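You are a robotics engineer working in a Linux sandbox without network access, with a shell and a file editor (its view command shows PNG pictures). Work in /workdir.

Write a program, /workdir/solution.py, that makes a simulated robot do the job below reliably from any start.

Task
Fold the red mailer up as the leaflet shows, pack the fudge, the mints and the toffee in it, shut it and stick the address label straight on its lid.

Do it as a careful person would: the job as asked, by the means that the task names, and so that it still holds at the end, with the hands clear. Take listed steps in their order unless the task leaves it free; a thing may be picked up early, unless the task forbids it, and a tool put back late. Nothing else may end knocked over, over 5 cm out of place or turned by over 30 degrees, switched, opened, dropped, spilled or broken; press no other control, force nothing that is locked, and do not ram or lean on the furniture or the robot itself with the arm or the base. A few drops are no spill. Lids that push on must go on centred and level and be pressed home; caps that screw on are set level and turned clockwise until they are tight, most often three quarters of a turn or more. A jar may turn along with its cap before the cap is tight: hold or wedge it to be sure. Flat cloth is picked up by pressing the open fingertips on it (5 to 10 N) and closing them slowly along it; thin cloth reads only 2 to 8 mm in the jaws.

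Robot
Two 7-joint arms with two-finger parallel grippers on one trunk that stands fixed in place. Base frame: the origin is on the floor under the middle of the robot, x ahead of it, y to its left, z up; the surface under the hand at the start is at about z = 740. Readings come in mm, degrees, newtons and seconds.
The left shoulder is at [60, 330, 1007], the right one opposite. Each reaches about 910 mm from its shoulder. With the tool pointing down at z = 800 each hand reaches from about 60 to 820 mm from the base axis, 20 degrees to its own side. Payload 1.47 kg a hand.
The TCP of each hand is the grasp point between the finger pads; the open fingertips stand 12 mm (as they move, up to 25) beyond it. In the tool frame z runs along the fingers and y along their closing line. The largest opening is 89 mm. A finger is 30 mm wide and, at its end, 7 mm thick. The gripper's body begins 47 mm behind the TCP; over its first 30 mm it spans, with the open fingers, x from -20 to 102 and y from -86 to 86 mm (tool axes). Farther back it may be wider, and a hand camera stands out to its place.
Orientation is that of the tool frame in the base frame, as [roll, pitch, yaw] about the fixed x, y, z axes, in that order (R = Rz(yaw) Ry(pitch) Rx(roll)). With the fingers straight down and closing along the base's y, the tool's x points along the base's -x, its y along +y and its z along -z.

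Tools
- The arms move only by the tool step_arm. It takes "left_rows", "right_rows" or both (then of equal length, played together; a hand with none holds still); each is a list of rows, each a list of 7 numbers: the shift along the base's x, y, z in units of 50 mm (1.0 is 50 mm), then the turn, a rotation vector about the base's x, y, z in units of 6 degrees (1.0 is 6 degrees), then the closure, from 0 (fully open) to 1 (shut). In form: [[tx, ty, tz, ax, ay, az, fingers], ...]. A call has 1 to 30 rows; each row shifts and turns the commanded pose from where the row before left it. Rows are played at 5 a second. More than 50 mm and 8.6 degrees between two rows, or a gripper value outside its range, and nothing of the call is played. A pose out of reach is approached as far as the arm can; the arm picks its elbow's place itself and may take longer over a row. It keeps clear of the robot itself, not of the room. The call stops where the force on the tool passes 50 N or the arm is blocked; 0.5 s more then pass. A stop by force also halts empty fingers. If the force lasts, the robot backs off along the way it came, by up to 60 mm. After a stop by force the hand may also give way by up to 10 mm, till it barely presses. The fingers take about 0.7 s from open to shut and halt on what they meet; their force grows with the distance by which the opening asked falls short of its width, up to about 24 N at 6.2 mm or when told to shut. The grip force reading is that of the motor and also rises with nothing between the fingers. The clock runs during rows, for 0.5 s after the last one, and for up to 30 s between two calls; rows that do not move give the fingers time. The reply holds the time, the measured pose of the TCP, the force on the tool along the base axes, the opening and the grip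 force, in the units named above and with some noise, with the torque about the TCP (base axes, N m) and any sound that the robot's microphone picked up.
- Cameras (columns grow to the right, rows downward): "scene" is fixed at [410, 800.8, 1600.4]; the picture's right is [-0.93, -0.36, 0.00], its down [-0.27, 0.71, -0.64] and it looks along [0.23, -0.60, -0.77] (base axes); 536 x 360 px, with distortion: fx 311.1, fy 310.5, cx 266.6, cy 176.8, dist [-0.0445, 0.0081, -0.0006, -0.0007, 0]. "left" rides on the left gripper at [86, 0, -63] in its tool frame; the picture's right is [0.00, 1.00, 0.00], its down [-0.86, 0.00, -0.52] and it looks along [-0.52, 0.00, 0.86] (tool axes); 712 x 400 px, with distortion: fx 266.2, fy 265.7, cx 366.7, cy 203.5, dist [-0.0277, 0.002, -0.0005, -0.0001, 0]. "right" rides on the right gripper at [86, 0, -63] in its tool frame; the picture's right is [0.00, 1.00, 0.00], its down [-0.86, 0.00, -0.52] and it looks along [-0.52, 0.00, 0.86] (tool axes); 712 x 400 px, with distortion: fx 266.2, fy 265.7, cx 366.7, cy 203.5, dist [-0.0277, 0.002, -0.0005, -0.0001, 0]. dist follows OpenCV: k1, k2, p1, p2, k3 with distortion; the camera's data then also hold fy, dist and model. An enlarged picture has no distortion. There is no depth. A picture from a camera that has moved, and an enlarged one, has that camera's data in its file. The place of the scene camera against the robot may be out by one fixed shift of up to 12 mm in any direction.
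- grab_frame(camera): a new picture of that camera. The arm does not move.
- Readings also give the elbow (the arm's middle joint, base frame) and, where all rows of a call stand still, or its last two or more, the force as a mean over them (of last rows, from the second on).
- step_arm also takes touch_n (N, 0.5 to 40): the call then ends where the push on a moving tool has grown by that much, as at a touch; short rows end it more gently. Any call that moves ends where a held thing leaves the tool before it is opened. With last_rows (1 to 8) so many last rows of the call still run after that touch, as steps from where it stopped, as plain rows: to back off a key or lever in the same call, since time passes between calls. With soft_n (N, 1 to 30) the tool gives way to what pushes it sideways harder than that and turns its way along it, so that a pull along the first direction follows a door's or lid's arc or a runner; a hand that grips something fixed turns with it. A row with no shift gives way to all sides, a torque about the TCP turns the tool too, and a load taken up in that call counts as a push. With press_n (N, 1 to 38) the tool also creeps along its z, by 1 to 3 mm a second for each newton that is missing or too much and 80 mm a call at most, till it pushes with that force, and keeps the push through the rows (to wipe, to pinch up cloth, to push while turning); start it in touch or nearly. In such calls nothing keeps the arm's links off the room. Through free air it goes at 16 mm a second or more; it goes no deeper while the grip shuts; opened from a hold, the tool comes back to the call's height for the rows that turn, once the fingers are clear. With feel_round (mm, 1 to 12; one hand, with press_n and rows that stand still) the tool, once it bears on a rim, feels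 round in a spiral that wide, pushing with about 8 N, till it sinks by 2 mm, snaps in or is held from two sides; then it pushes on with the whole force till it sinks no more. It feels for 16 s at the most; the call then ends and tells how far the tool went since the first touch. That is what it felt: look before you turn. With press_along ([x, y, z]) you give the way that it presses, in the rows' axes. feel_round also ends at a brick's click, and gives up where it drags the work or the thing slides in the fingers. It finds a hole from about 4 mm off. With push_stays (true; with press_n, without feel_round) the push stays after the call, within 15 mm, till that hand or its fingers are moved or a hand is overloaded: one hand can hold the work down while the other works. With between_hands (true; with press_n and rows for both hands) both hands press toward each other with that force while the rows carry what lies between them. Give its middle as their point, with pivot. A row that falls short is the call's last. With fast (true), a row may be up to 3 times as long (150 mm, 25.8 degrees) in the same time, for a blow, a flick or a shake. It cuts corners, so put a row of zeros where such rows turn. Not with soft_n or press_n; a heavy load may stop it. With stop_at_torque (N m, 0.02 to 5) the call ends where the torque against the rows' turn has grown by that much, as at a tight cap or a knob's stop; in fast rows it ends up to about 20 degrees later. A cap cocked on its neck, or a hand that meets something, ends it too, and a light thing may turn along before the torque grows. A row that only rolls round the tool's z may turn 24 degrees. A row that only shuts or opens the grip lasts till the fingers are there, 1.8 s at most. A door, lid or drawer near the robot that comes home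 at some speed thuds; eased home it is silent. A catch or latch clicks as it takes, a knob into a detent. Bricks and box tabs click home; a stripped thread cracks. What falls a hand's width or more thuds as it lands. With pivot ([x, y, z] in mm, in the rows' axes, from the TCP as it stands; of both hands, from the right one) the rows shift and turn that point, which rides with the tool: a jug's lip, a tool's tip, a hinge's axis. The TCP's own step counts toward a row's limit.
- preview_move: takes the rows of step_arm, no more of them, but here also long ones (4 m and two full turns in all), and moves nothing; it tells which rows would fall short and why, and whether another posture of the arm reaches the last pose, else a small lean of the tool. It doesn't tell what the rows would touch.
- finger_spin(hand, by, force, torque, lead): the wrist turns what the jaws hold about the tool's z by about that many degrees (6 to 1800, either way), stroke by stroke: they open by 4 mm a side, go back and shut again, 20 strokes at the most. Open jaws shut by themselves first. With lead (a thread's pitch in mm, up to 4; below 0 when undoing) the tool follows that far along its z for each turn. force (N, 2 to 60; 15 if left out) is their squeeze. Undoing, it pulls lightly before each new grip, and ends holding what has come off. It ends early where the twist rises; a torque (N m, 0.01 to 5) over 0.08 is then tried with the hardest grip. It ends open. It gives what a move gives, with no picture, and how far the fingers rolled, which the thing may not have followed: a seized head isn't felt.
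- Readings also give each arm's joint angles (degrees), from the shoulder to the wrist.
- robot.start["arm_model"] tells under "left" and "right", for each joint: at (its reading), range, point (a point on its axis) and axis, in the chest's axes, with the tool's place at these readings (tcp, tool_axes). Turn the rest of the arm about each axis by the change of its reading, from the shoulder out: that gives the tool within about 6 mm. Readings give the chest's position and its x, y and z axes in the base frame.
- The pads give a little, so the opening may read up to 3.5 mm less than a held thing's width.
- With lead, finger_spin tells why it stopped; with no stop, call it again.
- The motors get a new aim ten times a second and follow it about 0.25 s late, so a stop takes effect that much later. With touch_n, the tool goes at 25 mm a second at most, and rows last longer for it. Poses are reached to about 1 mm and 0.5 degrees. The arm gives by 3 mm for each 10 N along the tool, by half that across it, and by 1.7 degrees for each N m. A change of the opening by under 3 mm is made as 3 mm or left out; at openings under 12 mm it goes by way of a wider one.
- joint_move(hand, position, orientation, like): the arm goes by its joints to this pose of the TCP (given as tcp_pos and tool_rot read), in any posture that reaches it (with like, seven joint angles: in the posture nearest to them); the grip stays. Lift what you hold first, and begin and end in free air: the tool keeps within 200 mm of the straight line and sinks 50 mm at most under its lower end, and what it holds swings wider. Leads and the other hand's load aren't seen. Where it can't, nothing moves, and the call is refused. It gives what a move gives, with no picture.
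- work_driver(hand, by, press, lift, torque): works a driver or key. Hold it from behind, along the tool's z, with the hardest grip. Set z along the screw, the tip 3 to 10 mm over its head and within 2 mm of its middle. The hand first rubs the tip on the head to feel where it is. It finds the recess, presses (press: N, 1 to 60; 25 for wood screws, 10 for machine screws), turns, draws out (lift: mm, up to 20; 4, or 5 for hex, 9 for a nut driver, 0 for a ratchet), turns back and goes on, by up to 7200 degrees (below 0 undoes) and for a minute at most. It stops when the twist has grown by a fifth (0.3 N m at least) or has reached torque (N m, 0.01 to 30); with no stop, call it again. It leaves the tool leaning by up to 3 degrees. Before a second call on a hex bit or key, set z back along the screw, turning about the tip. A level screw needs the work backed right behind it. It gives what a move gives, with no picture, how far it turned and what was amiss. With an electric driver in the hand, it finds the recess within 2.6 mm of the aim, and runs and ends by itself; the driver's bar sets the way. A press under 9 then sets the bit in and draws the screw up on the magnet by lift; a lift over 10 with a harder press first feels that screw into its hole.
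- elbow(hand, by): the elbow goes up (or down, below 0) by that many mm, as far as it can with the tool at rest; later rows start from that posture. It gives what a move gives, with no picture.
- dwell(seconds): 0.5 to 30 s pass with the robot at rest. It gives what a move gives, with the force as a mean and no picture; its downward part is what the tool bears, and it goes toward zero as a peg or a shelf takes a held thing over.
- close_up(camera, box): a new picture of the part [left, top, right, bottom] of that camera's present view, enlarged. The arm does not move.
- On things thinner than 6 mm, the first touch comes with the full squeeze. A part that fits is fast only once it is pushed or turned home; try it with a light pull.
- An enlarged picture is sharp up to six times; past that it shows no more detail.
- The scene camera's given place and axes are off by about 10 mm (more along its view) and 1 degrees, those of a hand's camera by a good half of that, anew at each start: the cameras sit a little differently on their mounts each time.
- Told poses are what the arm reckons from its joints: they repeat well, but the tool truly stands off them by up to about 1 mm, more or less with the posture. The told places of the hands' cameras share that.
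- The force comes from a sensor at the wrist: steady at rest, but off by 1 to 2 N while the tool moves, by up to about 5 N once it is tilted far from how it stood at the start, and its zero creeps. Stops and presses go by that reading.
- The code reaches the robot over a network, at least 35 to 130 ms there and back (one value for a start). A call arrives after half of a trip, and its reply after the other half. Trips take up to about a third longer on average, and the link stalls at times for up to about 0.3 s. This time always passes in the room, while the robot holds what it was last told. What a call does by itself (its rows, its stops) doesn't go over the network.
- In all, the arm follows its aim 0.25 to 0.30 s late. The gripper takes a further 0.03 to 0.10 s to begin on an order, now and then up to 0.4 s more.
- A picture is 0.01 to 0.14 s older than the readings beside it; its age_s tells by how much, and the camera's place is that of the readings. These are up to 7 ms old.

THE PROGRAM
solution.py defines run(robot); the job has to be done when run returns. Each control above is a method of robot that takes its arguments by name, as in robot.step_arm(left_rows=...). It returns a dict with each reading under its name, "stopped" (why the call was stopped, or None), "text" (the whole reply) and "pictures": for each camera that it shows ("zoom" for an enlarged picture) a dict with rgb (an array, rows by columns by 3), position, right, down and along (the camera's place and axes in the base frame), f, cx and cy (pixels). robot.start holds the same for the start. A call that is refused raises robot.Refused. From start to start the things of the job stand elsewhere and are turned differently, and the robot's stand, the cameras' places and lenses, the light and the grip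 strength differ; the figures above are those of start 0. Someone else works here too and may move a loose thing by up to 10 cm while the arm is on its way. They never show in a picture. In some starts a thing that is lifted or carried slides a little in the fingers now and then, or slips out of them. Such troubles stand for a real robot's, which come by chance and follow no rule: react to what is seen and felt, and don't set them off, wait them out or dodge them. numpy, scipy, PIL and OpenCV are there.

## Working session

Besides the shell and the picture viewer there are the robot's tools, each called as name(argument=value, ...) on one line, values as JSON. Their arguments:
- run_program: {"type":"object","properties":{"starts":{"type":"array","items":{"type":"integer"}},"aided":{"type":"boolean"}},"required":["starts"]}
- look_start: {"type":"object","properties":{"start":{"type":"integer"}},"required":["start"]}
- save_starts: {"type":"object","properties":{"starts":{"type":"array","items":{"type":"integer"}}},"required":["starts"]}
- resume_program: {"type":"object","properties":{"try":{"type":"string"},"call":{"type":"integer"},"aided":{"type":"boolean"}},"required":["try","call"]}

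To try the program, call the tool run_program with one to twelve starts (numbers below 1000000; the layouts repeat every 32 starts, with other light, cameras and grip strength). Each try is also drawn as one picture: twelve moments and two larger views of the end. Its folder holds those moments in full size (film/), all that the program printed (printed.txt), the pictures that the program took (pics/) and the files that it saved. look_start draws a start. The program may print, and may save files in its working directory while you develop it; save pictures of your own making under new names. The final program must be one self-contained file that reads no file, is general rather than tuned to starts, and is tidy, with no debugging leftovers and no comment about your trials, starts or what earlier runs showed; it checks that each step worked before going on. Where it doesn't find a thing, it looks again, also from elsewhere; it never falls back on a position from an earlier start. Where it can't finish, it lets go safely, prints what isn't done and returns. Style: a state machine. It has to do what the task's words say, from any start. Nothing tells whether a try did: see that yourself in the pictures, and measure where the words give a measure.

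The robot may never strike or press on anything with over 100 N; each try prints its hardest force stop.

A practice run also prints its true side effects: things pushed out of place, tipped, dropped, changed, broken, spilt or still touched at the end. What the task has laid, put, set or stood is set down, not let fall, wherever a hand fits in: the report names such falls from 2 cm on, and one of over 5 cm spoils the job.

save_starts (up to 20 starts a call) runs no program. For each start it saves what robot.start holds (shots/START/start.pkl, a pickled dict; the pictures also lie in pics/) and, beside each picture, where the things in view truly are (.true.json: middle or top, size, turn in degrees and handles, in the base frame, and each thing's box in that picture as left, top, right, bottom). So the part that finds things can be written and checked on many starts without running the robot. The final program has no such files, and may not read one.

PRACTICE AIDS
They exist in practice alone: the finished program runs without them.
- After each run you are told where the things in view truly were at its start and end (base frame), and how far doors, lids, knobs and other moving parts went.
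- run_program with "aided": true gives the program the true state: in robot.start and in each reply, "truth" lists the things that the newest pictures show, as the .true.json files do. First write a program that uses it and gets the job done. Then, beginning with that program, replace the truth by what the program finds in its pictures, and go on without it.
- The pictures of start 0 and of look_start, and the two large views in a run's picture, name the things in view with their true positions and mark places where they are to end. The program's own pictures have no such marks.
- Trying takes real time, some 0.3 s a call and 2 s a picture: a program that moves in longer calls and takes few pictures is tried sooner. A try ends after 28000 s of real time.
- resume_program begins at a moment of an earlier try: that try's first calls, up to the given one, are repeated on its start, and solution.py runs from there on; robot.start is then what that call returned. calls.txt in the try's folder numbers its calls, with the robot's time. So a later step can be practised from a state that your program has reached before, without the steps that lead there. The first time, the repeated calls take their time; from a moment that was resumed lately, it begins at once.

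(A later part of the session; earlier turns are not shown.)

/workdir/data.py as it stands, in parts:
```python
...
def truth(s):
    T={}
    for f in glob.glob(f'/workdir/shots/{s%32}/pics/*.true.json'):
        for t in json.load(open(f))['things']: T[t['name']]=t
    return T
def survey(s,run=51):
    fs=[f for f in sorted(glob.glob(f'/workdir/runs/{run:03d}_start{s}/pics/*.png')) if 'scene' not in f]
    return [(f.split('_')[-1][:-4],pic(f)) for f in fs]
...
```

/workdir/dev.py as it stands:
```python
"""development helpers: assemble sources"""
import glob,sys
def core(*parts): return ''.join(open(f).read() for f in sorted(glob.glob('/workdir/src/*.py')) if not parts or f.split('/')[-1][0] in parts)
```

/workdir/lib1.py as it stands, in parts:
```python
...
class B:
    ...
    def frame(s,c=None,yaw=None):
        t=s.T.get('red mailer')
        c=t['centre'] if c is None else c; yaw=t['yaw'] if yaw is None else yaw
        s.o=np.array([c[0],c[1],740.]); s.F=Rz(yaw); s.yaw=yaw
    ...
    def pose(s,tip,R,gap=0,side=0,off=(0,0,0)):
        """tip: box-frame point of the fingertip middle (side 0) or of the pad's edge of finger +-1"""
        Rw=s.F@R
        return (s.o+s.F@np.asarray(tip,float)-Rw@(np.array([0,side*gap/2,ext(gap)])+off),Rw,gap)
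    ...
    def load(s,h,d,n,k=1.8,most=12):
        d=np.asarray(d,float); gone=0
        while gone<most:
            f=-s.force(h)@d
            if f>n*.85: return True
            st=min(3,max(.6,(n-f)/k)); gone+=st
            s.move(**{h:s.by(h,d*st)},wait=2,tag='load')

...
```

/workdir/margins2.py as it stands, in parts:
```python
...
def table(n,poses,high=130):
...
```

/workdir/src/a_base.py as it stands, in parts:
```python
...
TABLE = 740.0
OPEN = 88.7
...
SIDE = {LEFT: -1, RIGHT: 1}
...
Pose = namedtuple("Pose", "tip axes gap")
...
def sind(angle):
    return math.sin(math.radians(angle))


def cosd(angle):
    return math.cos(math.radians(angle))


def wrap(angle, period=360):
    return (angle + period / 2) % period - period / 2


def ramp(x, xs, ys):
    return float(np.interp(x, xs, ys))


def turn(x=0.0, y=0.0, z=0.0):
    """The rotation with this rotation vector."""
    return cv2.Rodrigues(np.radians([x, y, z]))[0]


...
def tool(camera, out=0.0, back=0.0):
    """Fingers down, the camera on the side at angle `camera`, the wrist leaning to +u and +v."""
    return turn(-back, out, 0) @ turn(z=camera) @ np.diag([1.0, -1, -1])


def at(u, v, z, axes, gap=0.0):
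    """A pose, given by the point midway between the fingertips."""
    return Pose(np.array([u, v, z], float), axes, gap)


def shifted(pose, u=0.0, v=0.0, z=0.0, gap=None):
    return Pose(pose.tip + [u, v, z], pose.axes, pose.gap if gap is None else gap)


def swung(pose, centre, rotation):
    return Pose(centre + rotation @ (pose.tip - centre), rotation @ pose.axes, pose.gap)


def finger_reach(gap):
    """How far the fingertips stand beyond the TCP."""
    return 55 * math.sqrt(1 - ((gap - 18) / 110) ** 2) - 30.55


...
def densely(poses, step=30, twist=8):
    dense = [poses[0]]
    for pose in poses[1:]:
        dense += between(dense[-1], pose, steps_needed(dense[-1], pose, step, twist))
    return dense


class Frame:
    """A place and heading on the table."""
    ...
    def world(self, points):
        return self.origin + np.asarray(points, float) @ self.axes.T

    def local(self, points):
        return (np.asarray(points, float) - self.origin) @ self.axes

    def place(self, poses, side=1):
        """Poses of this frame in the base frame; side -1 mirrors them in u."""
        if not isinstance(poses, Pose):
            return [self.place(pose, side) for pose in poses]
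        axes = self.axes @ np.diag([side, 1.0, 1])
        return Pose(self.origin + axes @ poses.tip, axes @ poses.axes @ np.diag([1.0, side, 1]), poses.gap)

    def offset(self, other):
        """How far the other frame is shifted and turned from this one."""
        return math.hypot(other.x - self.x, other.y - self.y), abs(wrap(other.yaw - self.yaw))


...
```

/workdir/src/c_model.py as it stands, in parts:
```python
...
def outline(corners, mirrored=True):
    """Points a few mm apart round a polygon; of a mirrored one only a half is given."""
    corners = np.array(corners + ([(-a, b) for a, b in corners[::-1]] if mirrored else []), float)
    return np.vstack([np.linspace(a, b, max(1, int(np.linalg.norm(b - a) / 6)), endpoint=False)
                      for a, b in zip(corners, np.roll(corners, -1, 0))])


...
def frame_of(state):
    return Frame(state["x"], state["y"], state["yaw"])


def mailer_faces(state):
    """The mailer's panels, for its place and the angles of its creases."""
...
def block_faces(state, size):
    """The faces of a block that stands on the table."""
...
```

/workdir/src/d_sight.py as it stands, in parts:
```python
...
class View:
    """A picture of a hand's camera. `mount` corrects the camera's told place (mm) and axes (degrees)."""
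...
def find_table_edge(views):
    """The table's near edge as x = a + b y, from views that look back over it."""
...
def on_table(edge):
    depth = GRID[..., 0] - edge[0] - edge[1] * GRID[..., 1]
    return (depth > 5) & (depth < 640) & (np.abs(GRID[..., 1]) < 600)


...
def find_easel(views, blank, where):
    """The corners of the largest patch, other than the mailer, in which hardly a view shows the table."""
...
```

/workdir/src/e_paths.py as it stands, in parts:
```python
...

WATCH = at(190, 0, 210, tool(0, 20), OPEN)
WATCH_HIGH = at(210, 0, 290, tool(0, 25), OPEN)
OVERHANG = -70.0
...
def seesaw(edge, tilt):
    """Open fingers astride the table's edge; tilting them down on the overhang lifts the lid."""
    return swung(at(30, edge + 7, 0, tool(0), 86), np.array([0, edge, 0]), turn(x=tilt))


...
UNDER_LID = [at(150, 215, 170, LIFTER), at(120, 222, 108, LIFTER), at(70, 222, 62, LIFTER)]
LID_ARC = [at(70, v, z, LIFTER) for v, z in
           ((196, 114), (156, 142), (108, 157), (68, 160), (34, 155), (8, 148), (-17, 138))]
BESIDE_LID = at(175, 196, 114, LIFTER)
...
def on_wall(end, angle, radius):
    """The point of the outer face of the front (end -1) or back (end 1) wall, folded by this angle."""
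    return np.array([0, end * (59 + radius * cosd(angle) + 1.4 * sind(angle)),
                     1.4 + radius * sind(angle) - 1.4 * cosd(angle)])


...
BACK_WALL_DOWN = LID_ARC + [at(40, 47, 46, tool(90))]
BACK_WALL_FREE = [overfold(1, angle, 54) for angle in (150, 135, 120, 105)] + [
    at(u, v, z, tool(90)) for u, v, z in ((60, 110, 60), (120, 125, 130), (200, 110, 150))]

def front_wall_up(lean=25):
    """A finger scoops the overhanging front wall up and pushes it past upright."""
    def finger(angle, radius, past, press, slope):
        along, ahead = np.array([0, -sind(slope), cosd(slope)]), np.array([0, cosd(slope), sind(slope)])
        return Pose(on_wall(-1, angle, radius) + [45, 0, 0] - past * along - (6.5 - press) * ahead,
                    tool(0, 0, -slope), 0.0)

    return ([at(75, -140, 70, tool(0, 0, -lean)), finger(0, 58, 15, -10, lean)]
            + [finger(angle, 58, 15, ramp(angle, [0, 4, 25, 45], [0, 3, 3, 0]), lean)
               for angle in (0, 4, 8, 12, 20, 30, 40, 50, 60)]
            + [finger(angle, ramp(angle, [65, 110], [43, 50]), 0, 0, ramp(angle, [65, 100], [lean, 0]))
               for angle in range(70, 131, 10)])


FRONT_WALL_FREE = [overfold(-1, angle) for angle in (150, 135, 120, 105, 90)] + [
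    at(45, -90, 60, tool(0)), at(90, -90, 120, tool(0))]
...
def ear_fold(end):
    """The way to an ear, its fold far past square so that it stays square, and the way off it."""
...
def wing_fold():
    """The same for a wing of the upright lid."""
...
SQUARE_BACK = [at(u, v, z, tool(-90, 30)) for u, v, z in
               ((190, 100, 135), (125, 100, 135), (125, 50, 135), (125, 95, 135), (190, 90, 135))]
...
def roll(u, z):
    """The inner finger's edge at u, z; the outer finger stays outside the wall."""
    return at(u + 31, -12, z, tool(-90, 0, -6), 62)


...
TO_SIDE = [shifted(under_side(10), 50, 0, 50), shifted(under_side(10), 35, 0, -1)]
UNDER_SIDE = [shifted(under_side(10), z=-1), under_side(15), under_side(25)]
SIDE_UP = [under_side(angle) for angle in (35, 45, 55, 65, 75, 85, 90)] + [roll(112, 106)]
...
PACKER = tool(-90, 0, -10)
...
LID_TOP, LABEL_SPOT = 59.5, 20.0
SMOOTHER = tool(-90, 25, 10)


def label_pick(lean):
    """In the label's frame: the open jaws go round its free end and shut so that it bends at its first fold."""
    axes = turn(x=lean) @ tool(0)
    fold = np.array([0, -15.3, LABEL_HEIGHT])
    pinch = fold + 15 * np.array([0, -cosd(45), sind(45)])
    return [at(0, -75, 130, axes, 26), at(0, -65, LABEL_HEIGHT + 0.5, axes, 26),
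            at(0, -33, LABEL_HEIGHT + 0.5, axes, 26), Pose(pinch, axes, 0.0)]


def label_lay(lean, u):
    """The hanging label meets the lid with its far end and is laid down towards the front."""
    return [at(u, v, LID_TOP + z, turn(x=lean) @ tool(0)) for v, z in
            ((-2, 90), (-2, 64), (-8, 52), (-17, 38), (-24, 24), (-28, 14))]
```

View /workdir/pics/m.png

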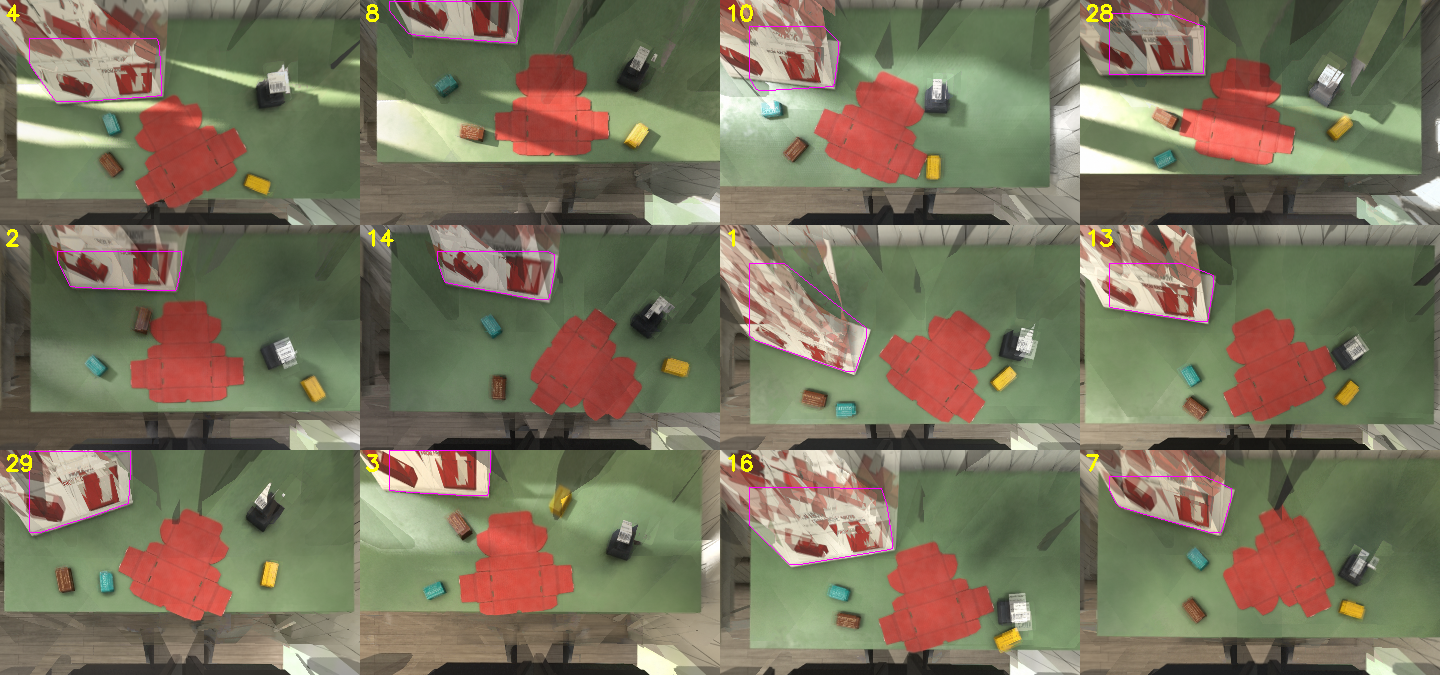

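```bash
cd /workdir && python3 - <<'EOF'
s=open('src/e_paths.py').read()
s=s.replace('''    return swung(at(30, edge + 7, 0, tool(0), 86), np.array([0, edge, 0]), turn(x=tilt))
''','''    return swung(at(50, edge + 7, 0, tool(180), 86), np.array([0, edge, 0]), turn(x=tilt))
''')
i,j=s.index('def front_wall_up'),s.index('FRONT_WALL_FREE')
s=s[:i]+'''def on_front(angle, radius, past, squeeze):
    """Shut fingers that reach `past` beyond a point of the front wall; they straighten as the wall rises."""
    lean, camera = ramp(angle, [65, 100], [25, 0]), ramp(angle, [70, 120], [90, 0])
    along, ahead = np.array([0, -sind(lean), cosd(lean)]), np.array([0, cosd(lean), sind(lean)])
    thickness = 15 * sind(camera) + 6.5 * cosd(camera)
    return Pose(on_wall(-1, angle, radius) + [45, 0, 0] - past * along - (thickness - squeeze) * ahead,
                tool(camera, 0, -lean), 0.0)


TO_FRONT = [shifted(on_front(0, 58, 15, -10), 30, -15, 100), on_front(0, 58, 15, -10)]
SCOOP = [on_front(angle, 58, 15, ramp(angle, [0, 4, 25, 45], [4, 7, 7, 4]))
         for angle in (0, 4, 8, 12, 20, 30, 40, 50, 60)]
FRONT_WALL_UP = [on_front(angle, ramp(angle, [65, 110], [43, 50]), 0, 0) for angle in range(70, 131, 10)]
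'''+s[j:]
s=s.replace("SMOOTHER = tool(-90, 25, 10)","SMOOTHER = tool(90, 25, 10)")
s=s.replace('''def label_pick(lean):''','''def label_pick(axes):''').replace('''    axes = turn(x=lean) @ tool(0)
    fold''','''    fold''')
s=s.replace("def label_lay(lean, u):","def label_lay(axes):").replace("at(u, v, LID_TOP + z, turn(x=lean) @ tool(0))","at(LABEL_SPOT, v, LID_TOP + z, axes)")
s=s.replace('''WATCH = at(190''','''SURVEY = [at(230, 380, 340, tool(-90, 0, -10), OPEN), at(230, 450, 320, tool(180), OPEN),
          at(200, 520, 300, tool(90), OPEN)]
WATCH = at(190''')
open('src/e_paths.py','w').write(s)
EOF
cat > src/f_plan.py <<'EOF'
# ------------------------------------------------------------------ room on the table

def hand_points(gap):
    """Points on the outside of fingers, gripper, camera and wrist, in the tool's axes from the fingertips."""
    half, reach, gaps = gap / 2, finger_reach(gap), [0, 30, 60, OPEN]
    knuckle = np.array([13, half + 15, -44])
    elbow = np.array([13, ramp(gap, gaps, [54, 67, 80, 89]), ramp(gap, gaps, [-43, -50, -60, -72]) - reach])
    both = [(15, half, 0), (15, half + 7, 0), (9, half + 13, -10), knuckle, (knuckle + elbow) / 2, elbow,
            (31, 52, -75), (31, 52, -140)] + [(x, y, z) for x, y in ((48, 20), (20, 48)) for z in (-190, -250, -310)]
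    one = [(-60, 21, -105), (-60, 21, -150), (75, 20, -90), (100, 20, -88), (116, 20, -118)]
    points = np.array(both + [(-x, y, z) for x, y, z in both] + one, float)
    return np.vstack([points, points * [1, -1, 1]])


def swept(poses):
    """Points on the hand all along its way."""
    return np.vstack([pose.tip + hand_points(pose.gap) @ pose.axes.T for pose in densely(poses, 20, 10)])


class Obstacle:
    """A thing with a convex footprint, which may lean away from the robot."""

    def __init__(self, corners, height, lean=0.0):
        self.corners, self.height, self.lean = cv2.convexHull(np.float32(corners))[:, 0], height, lean
        sides = np.roll(self.corners, -1, 0) - self.corners
        self.normals = sides[:, ::-1] * [1, -1] / np.linalg.norm(sides, axis=1)[:, None]

    def distances(self, points):
        z = points[..., 2] - TABLE
        flat = points[..., :2] - self.lean * z[..., None] * [1, 0]
        return np.maximum((flat @ self.normals.T - (self.corners * self.normals).sum(1)).max(-1), z - self.height)


def block(state, size):
    return Obstacle(block_faces(state, size)[0].rim[:, :2], size[2])


def room(points, obstacles):
    """How far the points keep from the obstacles."""
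    return min((float(obstacle.distances(points).min()) for obstacle in obstacles), default=999.0)


def pinch(clearance, enough=25):
    """A cost that grows as the clearance gets scarce."""
    return max(0.0, enough - clearance) ** 2


def square(x, y):
    return Frame(x, y, -90)


def frames_along(route, step=15, twist=4):
    frames = [route[0]]
    for a, b in zip(route, route[1:]):
        shift, angle = a.offset(b)
        count = math.ceil(max(shift / step, angle / twist))
        frames += [Frame(a.x + (b.x - a.x) * t, a.y + (b.y - a.y) * t, a.yaw + wrap(b.yaw - a.yaw) * t)
                   for t in np.arange(1, count + 1) / max(count, 1)]
    return frames


def mailer_swept(state, route):
    """Points on the mailer all along its way over the table."""
    rim = frame_of(state).local(np.vstack([face.rim[::3] for face in mailer_faces(state)]))
    return np.vstack([frame.world(rim) for frame in frames_along(route)])


def joined(*ways):
    return [pose for way in ways for pose in way]


# What one hand sweeps at the table's edge, and what either hand sweeps later on, in the mailer's frame.
LID_WORK = swept([WATCH] + UNDER_LID + LID_ARC[:1] + [BESIDE_LID] + BACK_WALL_DOWN + BACK_WALL_FREE)
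BOX_WORK = np.vstack([swept([WATCH] + way) for way in (
    joined(*ear_fold(1), *ear_fold(-1), SQUARE_BACK), TO_SIDE + UNDER_SIDE + SIDE_UP, joined(*wing_fold()))])


def work_points(frame, points, hands=HANDS):
    return np.vstack([frame.world(points * [SIDE[hand], 1, 1]) for hand in hands])


def work_places(edge, fixed):
    """Where the walls are raised, with the front wall over the table's edge, and where the rest is done."""
    flat = np.vstack([face.rim[::2] for face in mailer_faces({"x": 0, "y": 0, "yaw": 0})]) - [0, 0, TABLE]
    lateral = np.arange(-110, 111, 10.0)

    def first_cost(frame):
        lid = max(room(work_points(frame, LID_WORK, [hand]), fixed) for hand in HANDS)
        return pinch(room(frame.world(flat), fixed)) + pinch(lid) + (frame.y / 8) ** 2

    first = min((square(edge[0] + edge[1] * y - OVERHANG, y) for y in lateral), key=first_cost)

    def second_cost(frame):
        return (pinch(room(work_points(frame, BOX_WORK), fixed)) + (frame.y / 6) ** 2 + (max(0, 430 - frame.x) / 4) ** 2
                + (frame.offset(first)[0] > 1) * 40 + frame.offset(first)[0] / 10)

    return first, min((square(x, y) for x in np.arange(first.x, max(first.x, 470) + 1, 15) for y in lateral),
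                      key=second_cost)


def drag_route(state, goal, edge, fixed, loose):
    """Shift, turn, shift: the way of the mailer that keeps best off the other things and on the table."""
    start = frame_of(state)
    angle = start.offset(goal)[1]
    routes = [[start, goal]] * (angle <= 45) + [
        [start, Frame(*(spot - Frame(0, 0, start.yaw).world([0, 40, 0]))[:2], start.yaw),
         Frame(*(spot - Frame(0, 0, goal.yaw).world([0, 40, 0]))[:2], goal.yaw), goal]
        for spot in [start.world([0, 40, 0])] + [np.array([edge[0] + x, y, 0]) for x in range(120, 281, 40)
                                                 for y in range(-160, 161, 40)]]

    def cost(route):
        points = mailer_swept(state, route)
        nearest = min(frame.world([(0, -10, 0), (0, 55, 0)])[:, 0].min() for frame in frames_along(route))
        return (3 * pinch(room(points, fixed)) + sum(60 * (room(points, [thing]) < 8) for thing in loose)
                + pinch(nearest - edge[0], 55) + pinch(points[:, 0].min(), 170)
                + sum(a.offset(b)[0] for a, b in zip(route, route[1:])) / 5)

    return min(routes, key=cost)


def slide_way(state, goal):
    """Shut fingers on top of a sweet take it along."""
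    axes = tool(math.degrees(math.atan2(goal["y"], 0)))
    return [Pose(np.array([spot["x"], spot["y"], TABLE + z]), axes, 0.0)
            for spot, z in ((state, 110), (state, 22), (goal, 22), (goal, 110))]


def grasps(state, size):
    """The ways to take a sweet by its narrow sides, from either end."""
    return [Frame(state["x"], state["y"], state["yaw"] + quarter).place(
        [at(0, 0, z, PACKER, size[1] + 22) for z in (120, 30, 5.5)]) for quarter in (-90, 90)]


def parking_place(state, size, busy, others, tall, edge):
    """The nearest place to slide a sweet to where it is clear of the busy points and can be gripped."""
    busy, rim = busy[busy[:, 2] < TABLE + size[2] + 20], outline([(size[0] / 2, -size[1] / 2), size[:2] / 2])
    rim = frame_of(state).world(np.c_[rim, np.zeros(len(rim))])
    least = min(5, room(rim, others + tall))

    def cost(goal):
        shift = np.array([goal["x"] - state["x"], goal["y"] - state["y"], 0])
        path = np.vstack([rim + shift * t for t in np.linspace(0, 1, 8)])
        return (3 * pinch(room(path, others + tall), least) + pinch(room(busy, [block(goal, size)]), 18)
                + pinch(max(room(swept(way), others + tall) for way in grasps(goal, size)), 15)
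                + pinch(room(swept(slide_way(state, goal)), tall), 10) + np.linalg.norm(shift) / 10
                + pinch(goal["x"] - edge[0], 50) + pinch(530 - abs(goal["y"]), 0) + pinch(760 - goal["x"], 0))

    return min(({**state, "x": state["x"] + far * cosd(way), "y": state["y"] + far * sind(way)}
                for far in (25, 50, 80, 110, 150, 200) for way in range(0, 360, 30)), key=cost)


EOF
cat > tplan.py <<'EOF'
import dev,pickle,data,time,os,sys
from PIL import Image
exec(dev.core('a','b','c','d','e','f'))
cal=pickle.load(open('cal.pkl','rb'))
def layout(s):
    T=data.truth(s); st=lambda n:dict(x=T[n]['centre'][0],y=T[n]['centre'][1],yaw=T[n]['yaw'])
    box={**st('red mailer'),**dict.fromkeys(CREASES,0.)}
    if s in cal:
        V=[View(p,cal[s][1][h]) for h,p in data.survey(s)[:8]]; edge=find_table_edge(V[-2:])
    else:
        V=[View(data.pic(f'shots/{s}/pics/000_{c}.png'),np.zeros(6)) for c in ('left','right','scene')]
        e=find_table_edge(V[:2]); edge=np.array([round((e[0]-280)/50)*50+280,0]) if e is not None else None
    w=on_table(edge)&(GRID[...,1]>0) if edge is not None else None
    return box,edge,find_easel(V,box,w) if edge is not None else None,{n:st(n) for n in SWEETS if n in T},st('address label') if 'address label' in T else None
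if __name__=='__main__':
    L={s:layout(s) for s in range(32)}; pickle.dump(L,open('layouts.pkl','wb'))
    for s,l in L.items(): print(s,l[1],None if l[2] is None else l[2].min(0),list(l[3]),l[4])
EOF
python3 tplan.py
```

```text
0 [380   0] [804. 200.] ['fudge', 'mints', 'toffee'] {'x': 749.0, 'y': -229.0, 'yaw': -56.0}
1 [ 2.82e+02 -2.00e-03] [492. 132.] ['fudge', 'mints', 'toffee'] {'x': 575.0, 'y': -445.0, 'yaw': -104.0}
2 [ 3.3e+02 -2.0e-03] [816.   8.] ['fudge', 'mints', 'toffee'] {'x': 547.0, 'y': -385.0, 'yaw': -67.0}
3 [4.31e+02 1.00e-02] [896. 196.] ['fudge', 'mints', 'toffee'] {'x': 682.0, 'y': -317.0, 'yaw': -108.0}
4 [ 2.82e+02 -2.00e-03] [672.  72.] ['fudge', 'mints', 'toffee'] {'x': 680.0, 'y': -353.0, 'yaw': -82.0}
5 [380   0] [796.  56.] ['fudge', 'mints', 'toffee'] {'x': 690.0, 'y': -278.0, 'yaw': -83.0}
6 [280   0] [692. 104.] ['fudge', 'mints', 'toffee'] {'x': 585.0, 'y': -328.0, 'yaw': -88.0}
7 [3.3e+02 2.0e-03] [748. 112.] ['fudge', 'mints', 'toffee'] {'x': 585.0, 'y': -366.0, 'yaw': -121.0}
8 [ 4.3e+02 -2.0e-03] [908.  84.] ['fudge', 'mints', 'toffee'] {'x': 757.0, 'y': -364.0, 'yaw': -117.0}
9 [280   0] [656. 296.] ['fudge', 'mints', 'toffee'] {'x': 653.0, 'y': -246.0, 'yaw': -120.0}
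10 [3.3e+02 2.0e-03] [716. 244.] ['fudge', 'mints', 'toffee'] {'x': 660.0, 'y': -145.0, 'yaw': -93.0}
11 [380   0] [896. 156.] ['fudge', 'mints', 'toffee'] {'x': 550.0, 'y': -373.0, 'yaw': -75.0}
12 [430   0] [864.  88.] ['fudge', 'mints', 'toffee'] {'x': 797.0, 'y': -299.0, 'yaw': -116.0}
13 [2.82e+02 2.00e-03] [692. 184.] ['fudge', 'mints', 'toffee'] {'x': 551.0, 'y': -350.0, 'yaw': -54.0}
14 [3.3e+02 2.0e-03] [788.   8.] ['fudge', 'mints', 'toffee'] {'x': 678.0, 'y': -417.0, 'yaw': -128.0}
15 [330   0] [752. 260.] ['fudge', 'mints', 'toffee'] {'x': 674.0, 'y': -188.0, 'yaw': -84.0}
16 [2.8e+02 1.0e-02] [620.  28.] ['fudge', 'mints', 'toffee'] {'x': 422.0, 'y': -437.0, 'yaw': -85.0}
17 [330   0] [696. 248.] ['fudge', 'mints', 'toffee'] {'x': 550.0, 'y': -248.0, 'yaw': -80.0}
18 [380   0] [824. 416.] ['fudge', 'mints', 'toffee'] {'x': 695.0, 'y': -230.0, 'yaw': -74.0}
19 [380   0] [808.  40.] ['fudge', 'mints', 'toffee'] {'x': 630.0, 'y': -412.0, 'yaw': -76.0}
20 [430   0] [788. 128.] ['fudge', 'mints', 'toffee'] {'x': 779.0, 'y': -431.0, 'yaw': -106.0}
21 [330   0] [780. 180.] ['fudge', 'mints', 'toffee'] {'x': 570.0, 'y': -351.0, 'yaw': -73.0}
22 [280   0] [760.  44.] ['fudge', 'mints', 'toffee'] {'x': 512.0, 'y': -435.0, 'yaw': -88.0}
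23 [330   0] [776. 180.] ['fudge', 'mints', 'toffee'] {'x': 638.0, 'y': -324.0, 'yaw': -109.0}
24 [480   0] [924. 264.] ['fudge', 'mints', 'toffee'] {'x': 692.0, 'y': -392.0, 'yaw': -90.0}
25 [380   0] [696. 256.] ['fudge', 'mints', 'toffee'] {'x': 725.0, 'y': -295.0, 'yaw': -124.0}
26 [330   0] [740.  64.] ['fudge', 'mints', 'toffee'] {'x': 578.0, 'y': -375.0, 'yaw': -68.0}
27 [330   0] [652. 280.] ['fudge', 'mints', 'toffee'] {'x': 606.0, 'y': -236.0, 'yaw': -128.0}
28 [3.79e+02 2.00e-03] [780. 220.] ['fudge', 'mints', 'toffee'] {'x': 699.0, 'y': -251.0, 'yaw': -123.0}
29 [4.3e+02 2.0e-03] [748. 196.] ['fudge', 'mints', 'toffee'] {'x': 803.0, 'y': -319.0, 'yaw': -129.0}
30 [280   0] [716.  96.] ['fudge', 'mints', 'toffee'] {'x': 557.0, 'y': -362.0, 'yaw': -92.0}
31 [330   0] [720. 144.] ['fudge', 'mints', 'toffee'] {'x': 657.0, 'y': -375.0, 'yaw': -113.0}
```

```bash
cd /workdir && cat > t.py <<'EOF'
import dev,pickle,time
exec(dev.core('a','b','c','d','e','f'))
L=pickle.load(open('layouts.pkl','rb'))
for s,(box,edge,easel,sw,lab) in L.items():
    t=time.time()
    fixed=[Obstacle(easel,275,.25),block(lab,np.array([92,104,72]))]
    A,B=work_places(edge,fixed); loose={n:block(sw[n],np.array(SWEETS[n])) for n in sw}
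    R=drag_route(box,A,edge,fixed,list(loose.values())); t1=time.time()-t
    busy=np.vstack([mailer_swept(box,R+[B]),work_points(A,LID_WORK),work_points(B,BOX_WORK)])
    o=''
    for n in sw:
        others=[loose[m] for m in sw if m!=n]; size=np.array(SWEETS[n])
        c=room(busy,[loose[n]]); g=max(room(swept(w),others+fixed) for w in grasps(sw[n],size))
        if c<6 or g<5:
            rim=[Obstacle(f.rim[:,:2],3) for f in mailer_faces(box)]
            p=parking_place(sw[n],size,busy,others+rim,fixed,edge)
            o+=f" {n[0]}({c:.0f},{g:.0f})->({p['x']-sw[n]['x']:.0f},{p['y']-sw[n]['y']:.0f})({room(busy,[block(p,size)]):.0f},{max(room(swept(w),others+fixed) for w in grasps(p,size)):.0f})"
    print(s,f'A{A.x:.0f},{A.y:.0f} lid',[round(room(work_points(A,LID_WORK,[h]),fixed)) for h in HANDS],f'B{B.x:.0f},{B.y:.0f} {room(work_points(B,BOX_WORK),fixed):.0f} route{len(R)} {sum(a.offset(b)[0] for a,b in zip(R,R[1:])):.0f} {room(mailer_swept(box,R),fixed):.0f}',o,f'{t1:.1f} {time.time()-t:.1f}s')
EOF
python3 t.py
```

```text
0 A450,0 lid [55, 27] B450,0 44 route2 116 33  t(-18,100)->(75,-130)(39,101) 0.4 0.7s
1 A352,-10 lid [-97, 101] B352,110 14 route4 203 25  f(-18,61)->(55,95)(21,57) m(-17,61)->(25,0)(-17,55) 1.0 1.8s
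2 A400,0 lid [114, 54] B430,10 26 route2 92 47  f(-1,103)->(43,25)(34,65) 0.5 0.9s
3 A501,0 lid [90, 51] B501,70 19 route2 102 76  m(1,159)->(43,25)(25,154) 0.2 0.6s
4 A352,0 lid [30, 58] B427,0 27 route2 74 19  f(-14,73)->(75,130)(33,66) m(1,55)->(43,25)(21,37) 0.8 1.6s
5 A450,0 lid [100, 39] B450,40 20 route2 116 17  f(-18,106)->(75,130)(28,115) m(5,83)->(22,12)(24,86) 0.4 1.1s
6 A350,0 lid [37, 51] B440,50 20 route2 114 46  m(-6,50)->(69,40)(16,29) 0.8 1.2s
7 A400,0 lid [43, 51] B430,30 23 route4 289 7  f(-18,80)->(75,130)(19,81) 0.8 1.2s
8 A500,0 lid [105, 51] B500,0 54 route2 89 82  f(-8,127)->(40,69)(31,63) 0.2 0.6s
9 A350,0 lid [82, 28] B410,40 23 route4 171 12  f(-18,12)->(100,173)(40,101) m(-0,51)->(25,43)(20,71) 0.8 1.5s
10 A400,70 lid [30, 9] B430,-20 22 route2 111 2  t(-18,158)->(100,-173)(10,73) 0.5 0.9s
11 A450,0 lid [162, 57] B450,20 18 route2 115 58  f(-18,127)->(55,95)(24,73) t(-0,6)->(0,-110)(33,23) 0.3 1.0s
12 A500,0 lid [59, 38] B500,0 61 route2 42 65  f(5,52)->(0,50)(25,27) 0.2 0.6s
13 A352,0 lid [38, 51] B442,30 18 route2 129 7  f(-18,50)->(0,150)(34,77) m(-17,44)->(55,95)(21,91) 0.7 1.5s
14 A400,0 lid [102, 82] B430,0 67 route4 251 43  f(-18,130)->(100,173)(31,108) 0.7 1.2s
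15 A400,20 lid [103, 6] B430,-10 22 route4 175 28  t(6,95)->(43,-25)(22,54) 0.7 1.2s
16 A350,0 lid [3, 104] B425,20 24 route2 163 14  f(-18,23)->(100,173)(19,61) m(-6,28)->(0,110)(27,59) t(53,-6)->(0,50)(29,20) 0.8 2.1s
17 A400,0 lid [42, 21] B400,110 10 route2 117 31  0.5 0.6s
18 A450,0 lid [202, 16] B450,-40 20 route2 81 17  f(4,168)->(43,25)(46,127) 0.3 0.7s
19 A450,0 lid [90, 85] B450,0 37 route2 89 65  f(6,37)->(40,69)(39,52) 0.4 0.8s
20 A500,0 lid [-14, 92] B500,0 87 route2 104 57  f(-18,62)->(0,200)(-0,70) m(-0,69)->(0,50)(25,82) 0.3 1.1s
21 A400,0 lid [135, 51] B430,30 24 route2 128 71  f(-0,83)->(50,0)(19,42) t(-0,47)->(-25,-43)(24,74) 0.5 1.3s
22 A350,0 lid [105, 104] B440,20 26 route2 104 85  f(-18,74)->(55,95)(17,131) m(-17,37)->(130,75)(38,20) t(53,-17)->(-69,-40)(67,21) 0.8 1.9s
23 A400,0 lid [71, 51] B400,0 27 route2 92 61  0.6 0.6s
24 A550,0 lid [75, 81] B550,0 23 route2 38 122  t(-0,17)->(0,-80)(22,22) 0.2 0.6s
25 A450,0 lid [-3, 33] B450,0 36 route4 112 27  m(1,73)->(25,43)(25,49) 0.3 0.7s
26 A400,0 lid [72, 51] B430,10 28 route2 95 43  f(-0,160)->(40,69)(35,197) m(-17,86)->(43,25)(22,40) 0.6 1.3s
27 A400,40 lid [-14, 26] B400,110 23 route2 60 13  f(-0,99)->(40,69)(18,153) m(0,62)->(40,69)(22,22) t(0,21)->(-12,-22)(19,46) 0.5 1.7s
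28 A449,0 lid [36, 16] B449,30 24 route2 135 29  m(1,70)->(0,50)(18,93) 0.3 0.7s
29 A500,0 lid [62, 56] B500,0 58 route2 55 68  0.2 0.3s
30 A350,0 lid [61, 55] B440,20 20 route2 94 76  f(-10,104)->(-80,0)(22,183) m(6,67)->(43,25)(26,37) 0.9 1.6s
31 A400,0 lid [69, 51] B430,0 32 route2 63 56  f(-11,38)->(55,95)(19,59) m(1,32)->(0,50)(28,41) 0.5 1.2s
```

```bash
cd /workdir && for r in 022 024 046 049 050; do echo "== $r"; sed -n '/^def go(/,$p' runs/${r}_*/solution.py | cut -c1-250 | head -32; done; head -c 2500 runs/022_*/printed.txt
```

```text
== 022
def go(robot):
    b=B(robot); b.frame(); b.look('left')
    drag(b,(500,100),-100)
    drag(b,(447,70),-90)
    drag(b,(447,70),-90); b.frame()
    ve=372-b.o[0]; print('edge v',ve)
    RB=ori(0); RA=ori(180,0,45)
    b.move(left=b.pose((-30,-63,60),RB,88.7),right=b.pose((215,156,150),RA,0))
    b.move(left=b.pose((-30,-63,7),RB,88.7)); b.move(left=b.pose((-30,-63,0),RB,88.7),step=3,wait=1,tag='on')
    flat=(b.p[L],b.R[L],88.7)
    b.move(left=[turned(b,flat,(0,ve,0),(1,0,0),a) for a in (6,12,18,24)],turn=3,wait=2,tag='tilt'); b.look('right')
    b.move(right=[b.pose((175,156,95),RA,0),b.pose((120,156,44),RA,0)],step=15,tag='under'); b.look('right','scene')
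    b.move(left=[turned(b,flat,(0,ve,0),(1,0,0),a) for a in (18,12,6,0)],turn=3,wait=2,tag='flat'); b.look('right')
    b.hold(L,20)
    def wing(th,r=122): return b.pose((120,59+r*cosd(th)+8,r*sind(th)-40*cosd(min(th,90))**.5 ),RA,0)
    for th in (50,65,80,90,100):
        b.move(right=wing(th),step=10,wait=2,tag=f'w{th}'); b.look('left')
    b.look('scene')
== 024
def go(robot):
    b=B(robot); b.frame()
    ve=372-b.o[0]
    RB=ori(0); RA=ori(90,0,45)
    b.move(left=b.pose((-30,-63,60),RB,88.7),right=b.pose((150,215,170),RA,0))
    b.move(left=b.pose((-30,-63,7),RB,88.7)); b.move(left=b.pose((-30,-63,0),RB,88.7),step=3,wait=1)
    flat=(b.p[L],b.R[L],88.7)
    b.move(left=[turned(b,flat,(0,ve,0),(1,0,0),a) for a in (6,12,18,25)],turn=3,wait=2,tag='tilt'); b.look('left')
    b.move(right=[b.pose((120,222,108),RA,0),b.pose((70,222,62),RA,0)],step=15,tag='under'); b.look('left')
    b.move(left=[turned(b,flat,(0,ve,0),(1,0,0),a) for a in (18,12,6,0,-3)],turn=3,wait=2,tag='flat'); b.look('left')
    b.hold(L,20)
    W=[(196,114),(156,142),(108,157),(68,160),(34,155)]
    for v,z in W:
        b.move(right=b.pose((70,v,z),RA,0),step=10,wait=2,tag=f'w{v}'); b.look('left')
    b.move(right=[b.pose((70,v,z),RA,0) for v,z in W[::-1]],step=15,wait=2); b.look('left'); b.frame()
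    RS=ori(-90,180,25)
    b.move(left=[b.by(L,(0,0,60)),b.pose((-190,0,70),RS,0),b.pose((-190,0,10),RS,0)])
    b.hold(L,22); b.look('left')
    b.move(right=[b.pose((70,v,z),RA,0) for v,z in W[1:]+[(8,148),(-17,138)]],step=10,wait=2,tag=f'w'); b.look('right')
    R2=ori(90)
    def wall(th,r,u=40): return b.pose((u,59+r*cosd(th)+14+1.4,1.4+r*sind(th)+1),R2,0)
    for t in (.2,.4,.6,.8,1):
        b.move(right=b.pose((70-30*t,-17+64*t,138-92*t),ori(90,0,45*(1-t)),0),step=5,wait=2,touch_n=12,tag='slide'); b.look('right')
    for th in (130,140,148,154,160):
        b.move(right=wall(th,52),step=4,wait=2,tag=f'o{th}'); b.look('right')
    b.look('scene')
    b.move(right=[wall(t,56) for t in (150,135,120,105)]+[b.pose((60,100,70),R2,0),b.pose((240,100,110),R2,0)],step=12,wait=2); b.look('left','right')
== 046
def go(robot):
    b=B(robot); b.gap[R_]=0; b.frame((462,72),-86.2); b.only=('lid','tuck flap')
    P=lambda p,d=(0,0,0):b.pose(p[0]+d,p[1],p[2])
    backstop(b,L)
    b.move(right=P(edgepose(0,10),(0,0,8)))
    b.move(right=[P(edgepose(0,10),(0,0,-2))]+[P(edgepose(0,f),(0,0,-2)) for f in (20,30,45,60,75,88)]+[P(edgepose(l,f)) for l,f in ((15,92),(30,95),(45,100),(52,108))],step=6,wait=1,tag='crease'); b.look('right')
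    for l,f in ((55,116),(59,119),(63,120),(67,121),(71,122),(73,123)):
        b.move(right=P(edgepose(l,f)),step=5,wait=1,tag=f'e{l},{f}'); b.look('right')
    b.move(right=b.by(R_,(0,-9,0)),step=3,wait=3,tag='off'); b.look('right')
    b.move(right=b.by(R_,(0,-12,0)),step=3,wait=3,tag='off'); b.look('right')
    b.move(right=[b.by(R_,(0,-15,0)),b.by(R_,(0,-15,70))],step=20); b.look('right')
    if b.now['red mailer lid']['now']<64: return
    b.move(right=b.pose((0,-25,135),tool(90,10),0),step=20); b.look('right')
    b.move(right=b.pose((0,-30,100),tool(90,10),0),step=20)
    b.move(right=b.pose((0,-35,54),tool(90,10),0),step=5,touch_n=12,tag='shut'); b.look('right')
    b.move(right=[b.by(R_,(0,0,30)),b.by(R_,(100,0,120))],step=20,wait=10); b.look('right','scene')
    b.move(left=[b.by(L,(0,25,0)),b.by(L,(-150,30,90))],wait=10); b.r.dwell(seconds=20); b.only=None; b.look('left','right','scene')
== 049
def go(robot):
    b=B(robot); b.gap[R_]=0
    b.frame((463,72),-84); b.move(left=b.pose((-200,60,220),tool(90,10),50))
    b.frame((749,-229),-56); R=Rv([45,0,0])@tool(0); C=(749,-229,810)
    ready(b,R_,b.pose((0,-90,170),R,26),q2=-10)
    b.move(right=b.pose((0,-65,70.5),R,26),step=25); 
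    b.move(right=b.pose((0,-33,70.5),R,26),step=8,wait=1,tag='in'); zoom(b,R_,C,70)
    b.move(right=b.pose((0,-32,70.5),R,0),step=1,wait=3,tag='grip'); zoom(b,R_,C,70); print(b.now.get('address label'))
    for d in ((0,0,5),(0,2,8),(0,3,12),(0,3,15),(0,0,25)):
        b.move(right=b.by(R_,d),step=4,wait=2,tag='up'); zoom(b,R_,np.array(C)+[0,0,15],80); print(b.now.get('address label'))
== 050
def go(robot):
    b=B(robot); b.gap[R_]=0; b.gap[L]=50
    b.move(right=b.by(R_,(0,0,40)))
    b.frame((463,72),-84); R=Rv([45,0,0])@tool(0); C=(463,72,810); Z=59.5
    def rep():
        b.take(b.r.grab_frame(camera='right')); t=b.now.get('address label'); print('   ',b.F.T@(np.array(t['centre'])-b.o),t['yaw'],t['tilt'],t['foot_top_z'])
    b.move(right=[b.pose((150,0,170),R,0),b.pose((0,3,150),R,0)],step=25); rep()
    for v,z in ((3,64),(-3,52),(-12,38),(-19,24),(-23,14)):
        b.move(right=b.pose((0,v,Z+z),R,0),step=4,wait=1,tag='lay'); rep()
    zoom(b,R_,C,80)
    RL=tool(-90,-25,10)
    b.move(left=[b.pose((-80,40,130),RL,0),b.pose((0,28,80),RL,0)]); b.touch(L,(0,0,-25),4); rep()
    b.move(right=b.by(R_,(0,0,2),14),wait=3,tag='open'); rep()
    b.move(right=[b.by(R_,(0,-25,12)),b.by(R_,(0,-40,30))],step=8,tag='out'); rep(); zoom(b,R_,C,80)
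    b.move(right=b.by(R_,(120,0,80)))
    for v in (0,-30):
        b.move(left=[b.by(L,(0,0,12)),b.pose((0,v,72),RL,0)]); b.touch(L,(0,0,-25),4); rep()
    b.move(left=b.by(L,(0,0,60))); b.move(left=b.pose((0,-60,200),tool(-90,-10,0),88)); zoom(b,L,C,120); rep(); b.look('left')
  TRUTH  red mailer:[525.0, 89.0, 741.0],-85.0,0
   6.2 press      l [-149.4   -0.     3.1] F[-0.6 -2.7  8.5] g75.5 | r [148.8   0.6   3.8] F[ 0.8 -2.9  8.3] g75.5
  NOTE lost
   9.8 drag       l [-148.7   -0.     2.8] F[ 0.9 -2.4  9.7] g76.2 | r [147.1   5.4   2.7] F[0.7 4.7 9. ] g76.2
  NOTE lost
  TRUTH  red mailer:[507.0, 97.0, 742.0],-95.0,0
  15.7 press      l [-149.2   -0.3    2.9] F[-0.9 -3.4  8.6] g76.2 | r [149.1  -0.2   3.5] F[ 1.8 -2.7  8.3] g76.2
  NOTE lost
  19.5 drag       l [-149.     3.3    1.8] F[-1.7  3.2 10.1] g76.8 | r [146.6   4.6   2.8] F[-1.3  2.8  8.9] g76.2
  NOTE lost
  TRUTH  red mailer:[457.0, 78.0, 742.0],-91.0,0
  25.6 press      l [-149.2   -0.2    3.1] F[-1.  -3.7  9.1] g76.2 | r [149.2   0.    3.7] F[ 0.9 -3.3  8.7] g76.2
  NOTE lost
  28.4 drag       l [-150.    5.    3.] F[-2.6  3.6  9. ] g75.5 | r [147.2   4.6   3.6] F[-1.5  2.4  9.4] g75.5
  TRUTH  red mailer:[452.0, 74.0, 742.0],-90.0,0
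edge v -80.0
  35.7 on         l [-29.4 -65.    2.5] F[-2.1  0.2 10.4] g90.1
  38.3 tilt       l [-29.3 -68.4   4.7] F[-1.1 -0.4  2.3] g87.0
  TRUTH front_wall=-5 red mailer:[446.0, 74.0, 767.0],-90.0,20
  41.0 under      r [121.6 151.7  41. ] F[ 0.1 -0.5  0.1] g0.0
  TRUTH front_wall=-5 red mailer:[446.0, 74.0, 767.0],-90.0,20
  43.8 flat       l [-29.4 -62.9   4.1] F[-1.9  2.4 10.9] g90.1
  TRUTH back_wall=10 front_wall=3 lid=3 Rlid_wing=37 red mailer:[451.0, 74.0, 747.0],-90.0,5
  46.0 hold       l [-29.3 -62.4   2.4] F[-3.9  1.2 18.8] g90.1
  47.6 w50        r [122.1 141.9  57.1] F[ 1.2  0.9 -2.5] g0.0
  TRUTH back_wall=20 front_wall=-1 lid=6 Rlid_wing=46 red mailer:[451.0, 74.0, 746.0],-90.0,4
  49.7 w65        r [121.6 114.9  80.9] F[ 0.1 -0.7  0.3] g0.0
  TRUTH back_wall=6 front_wall=-7 Lfront_ear=1 Rlid_wing=30 red mailer:[451.0, 74.0, 742.0],-90.0,1
  51.6 w80        r [122.   84.5  99.8] F[-0.  -0.8  0.2] g0.0
  TRUTH back_wall=6 front_wall=-8 Lfront_ear=1 Rlid_wing=30 red mailer:[451.0, 74.0, 742.0],-90.0,1
  53.3 w90        r [121.8  63.1 118.6] F[-0.  -0.7  0.4] g0.0
  TRUTH back_wall=6 front_wall=-8 Lfront_ear=1 red mailer:[451.0, 74.0, 742.0],-90.0,1
  55.0 w100       r [122.1  41.9 117.5] F[-0.1 -0.7  0.2] g0.0
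  TRUTH back_wall=6 front_wall=-8 Lfront_ear=1 red mailer:[451.0, 74.0, 742.0],-90.0,1
  TRUTH back_wall=6 front_wall=-8 Lfront_ear=1 red mailer:[451.0, 74.0, 742.0],-90.0,1
```

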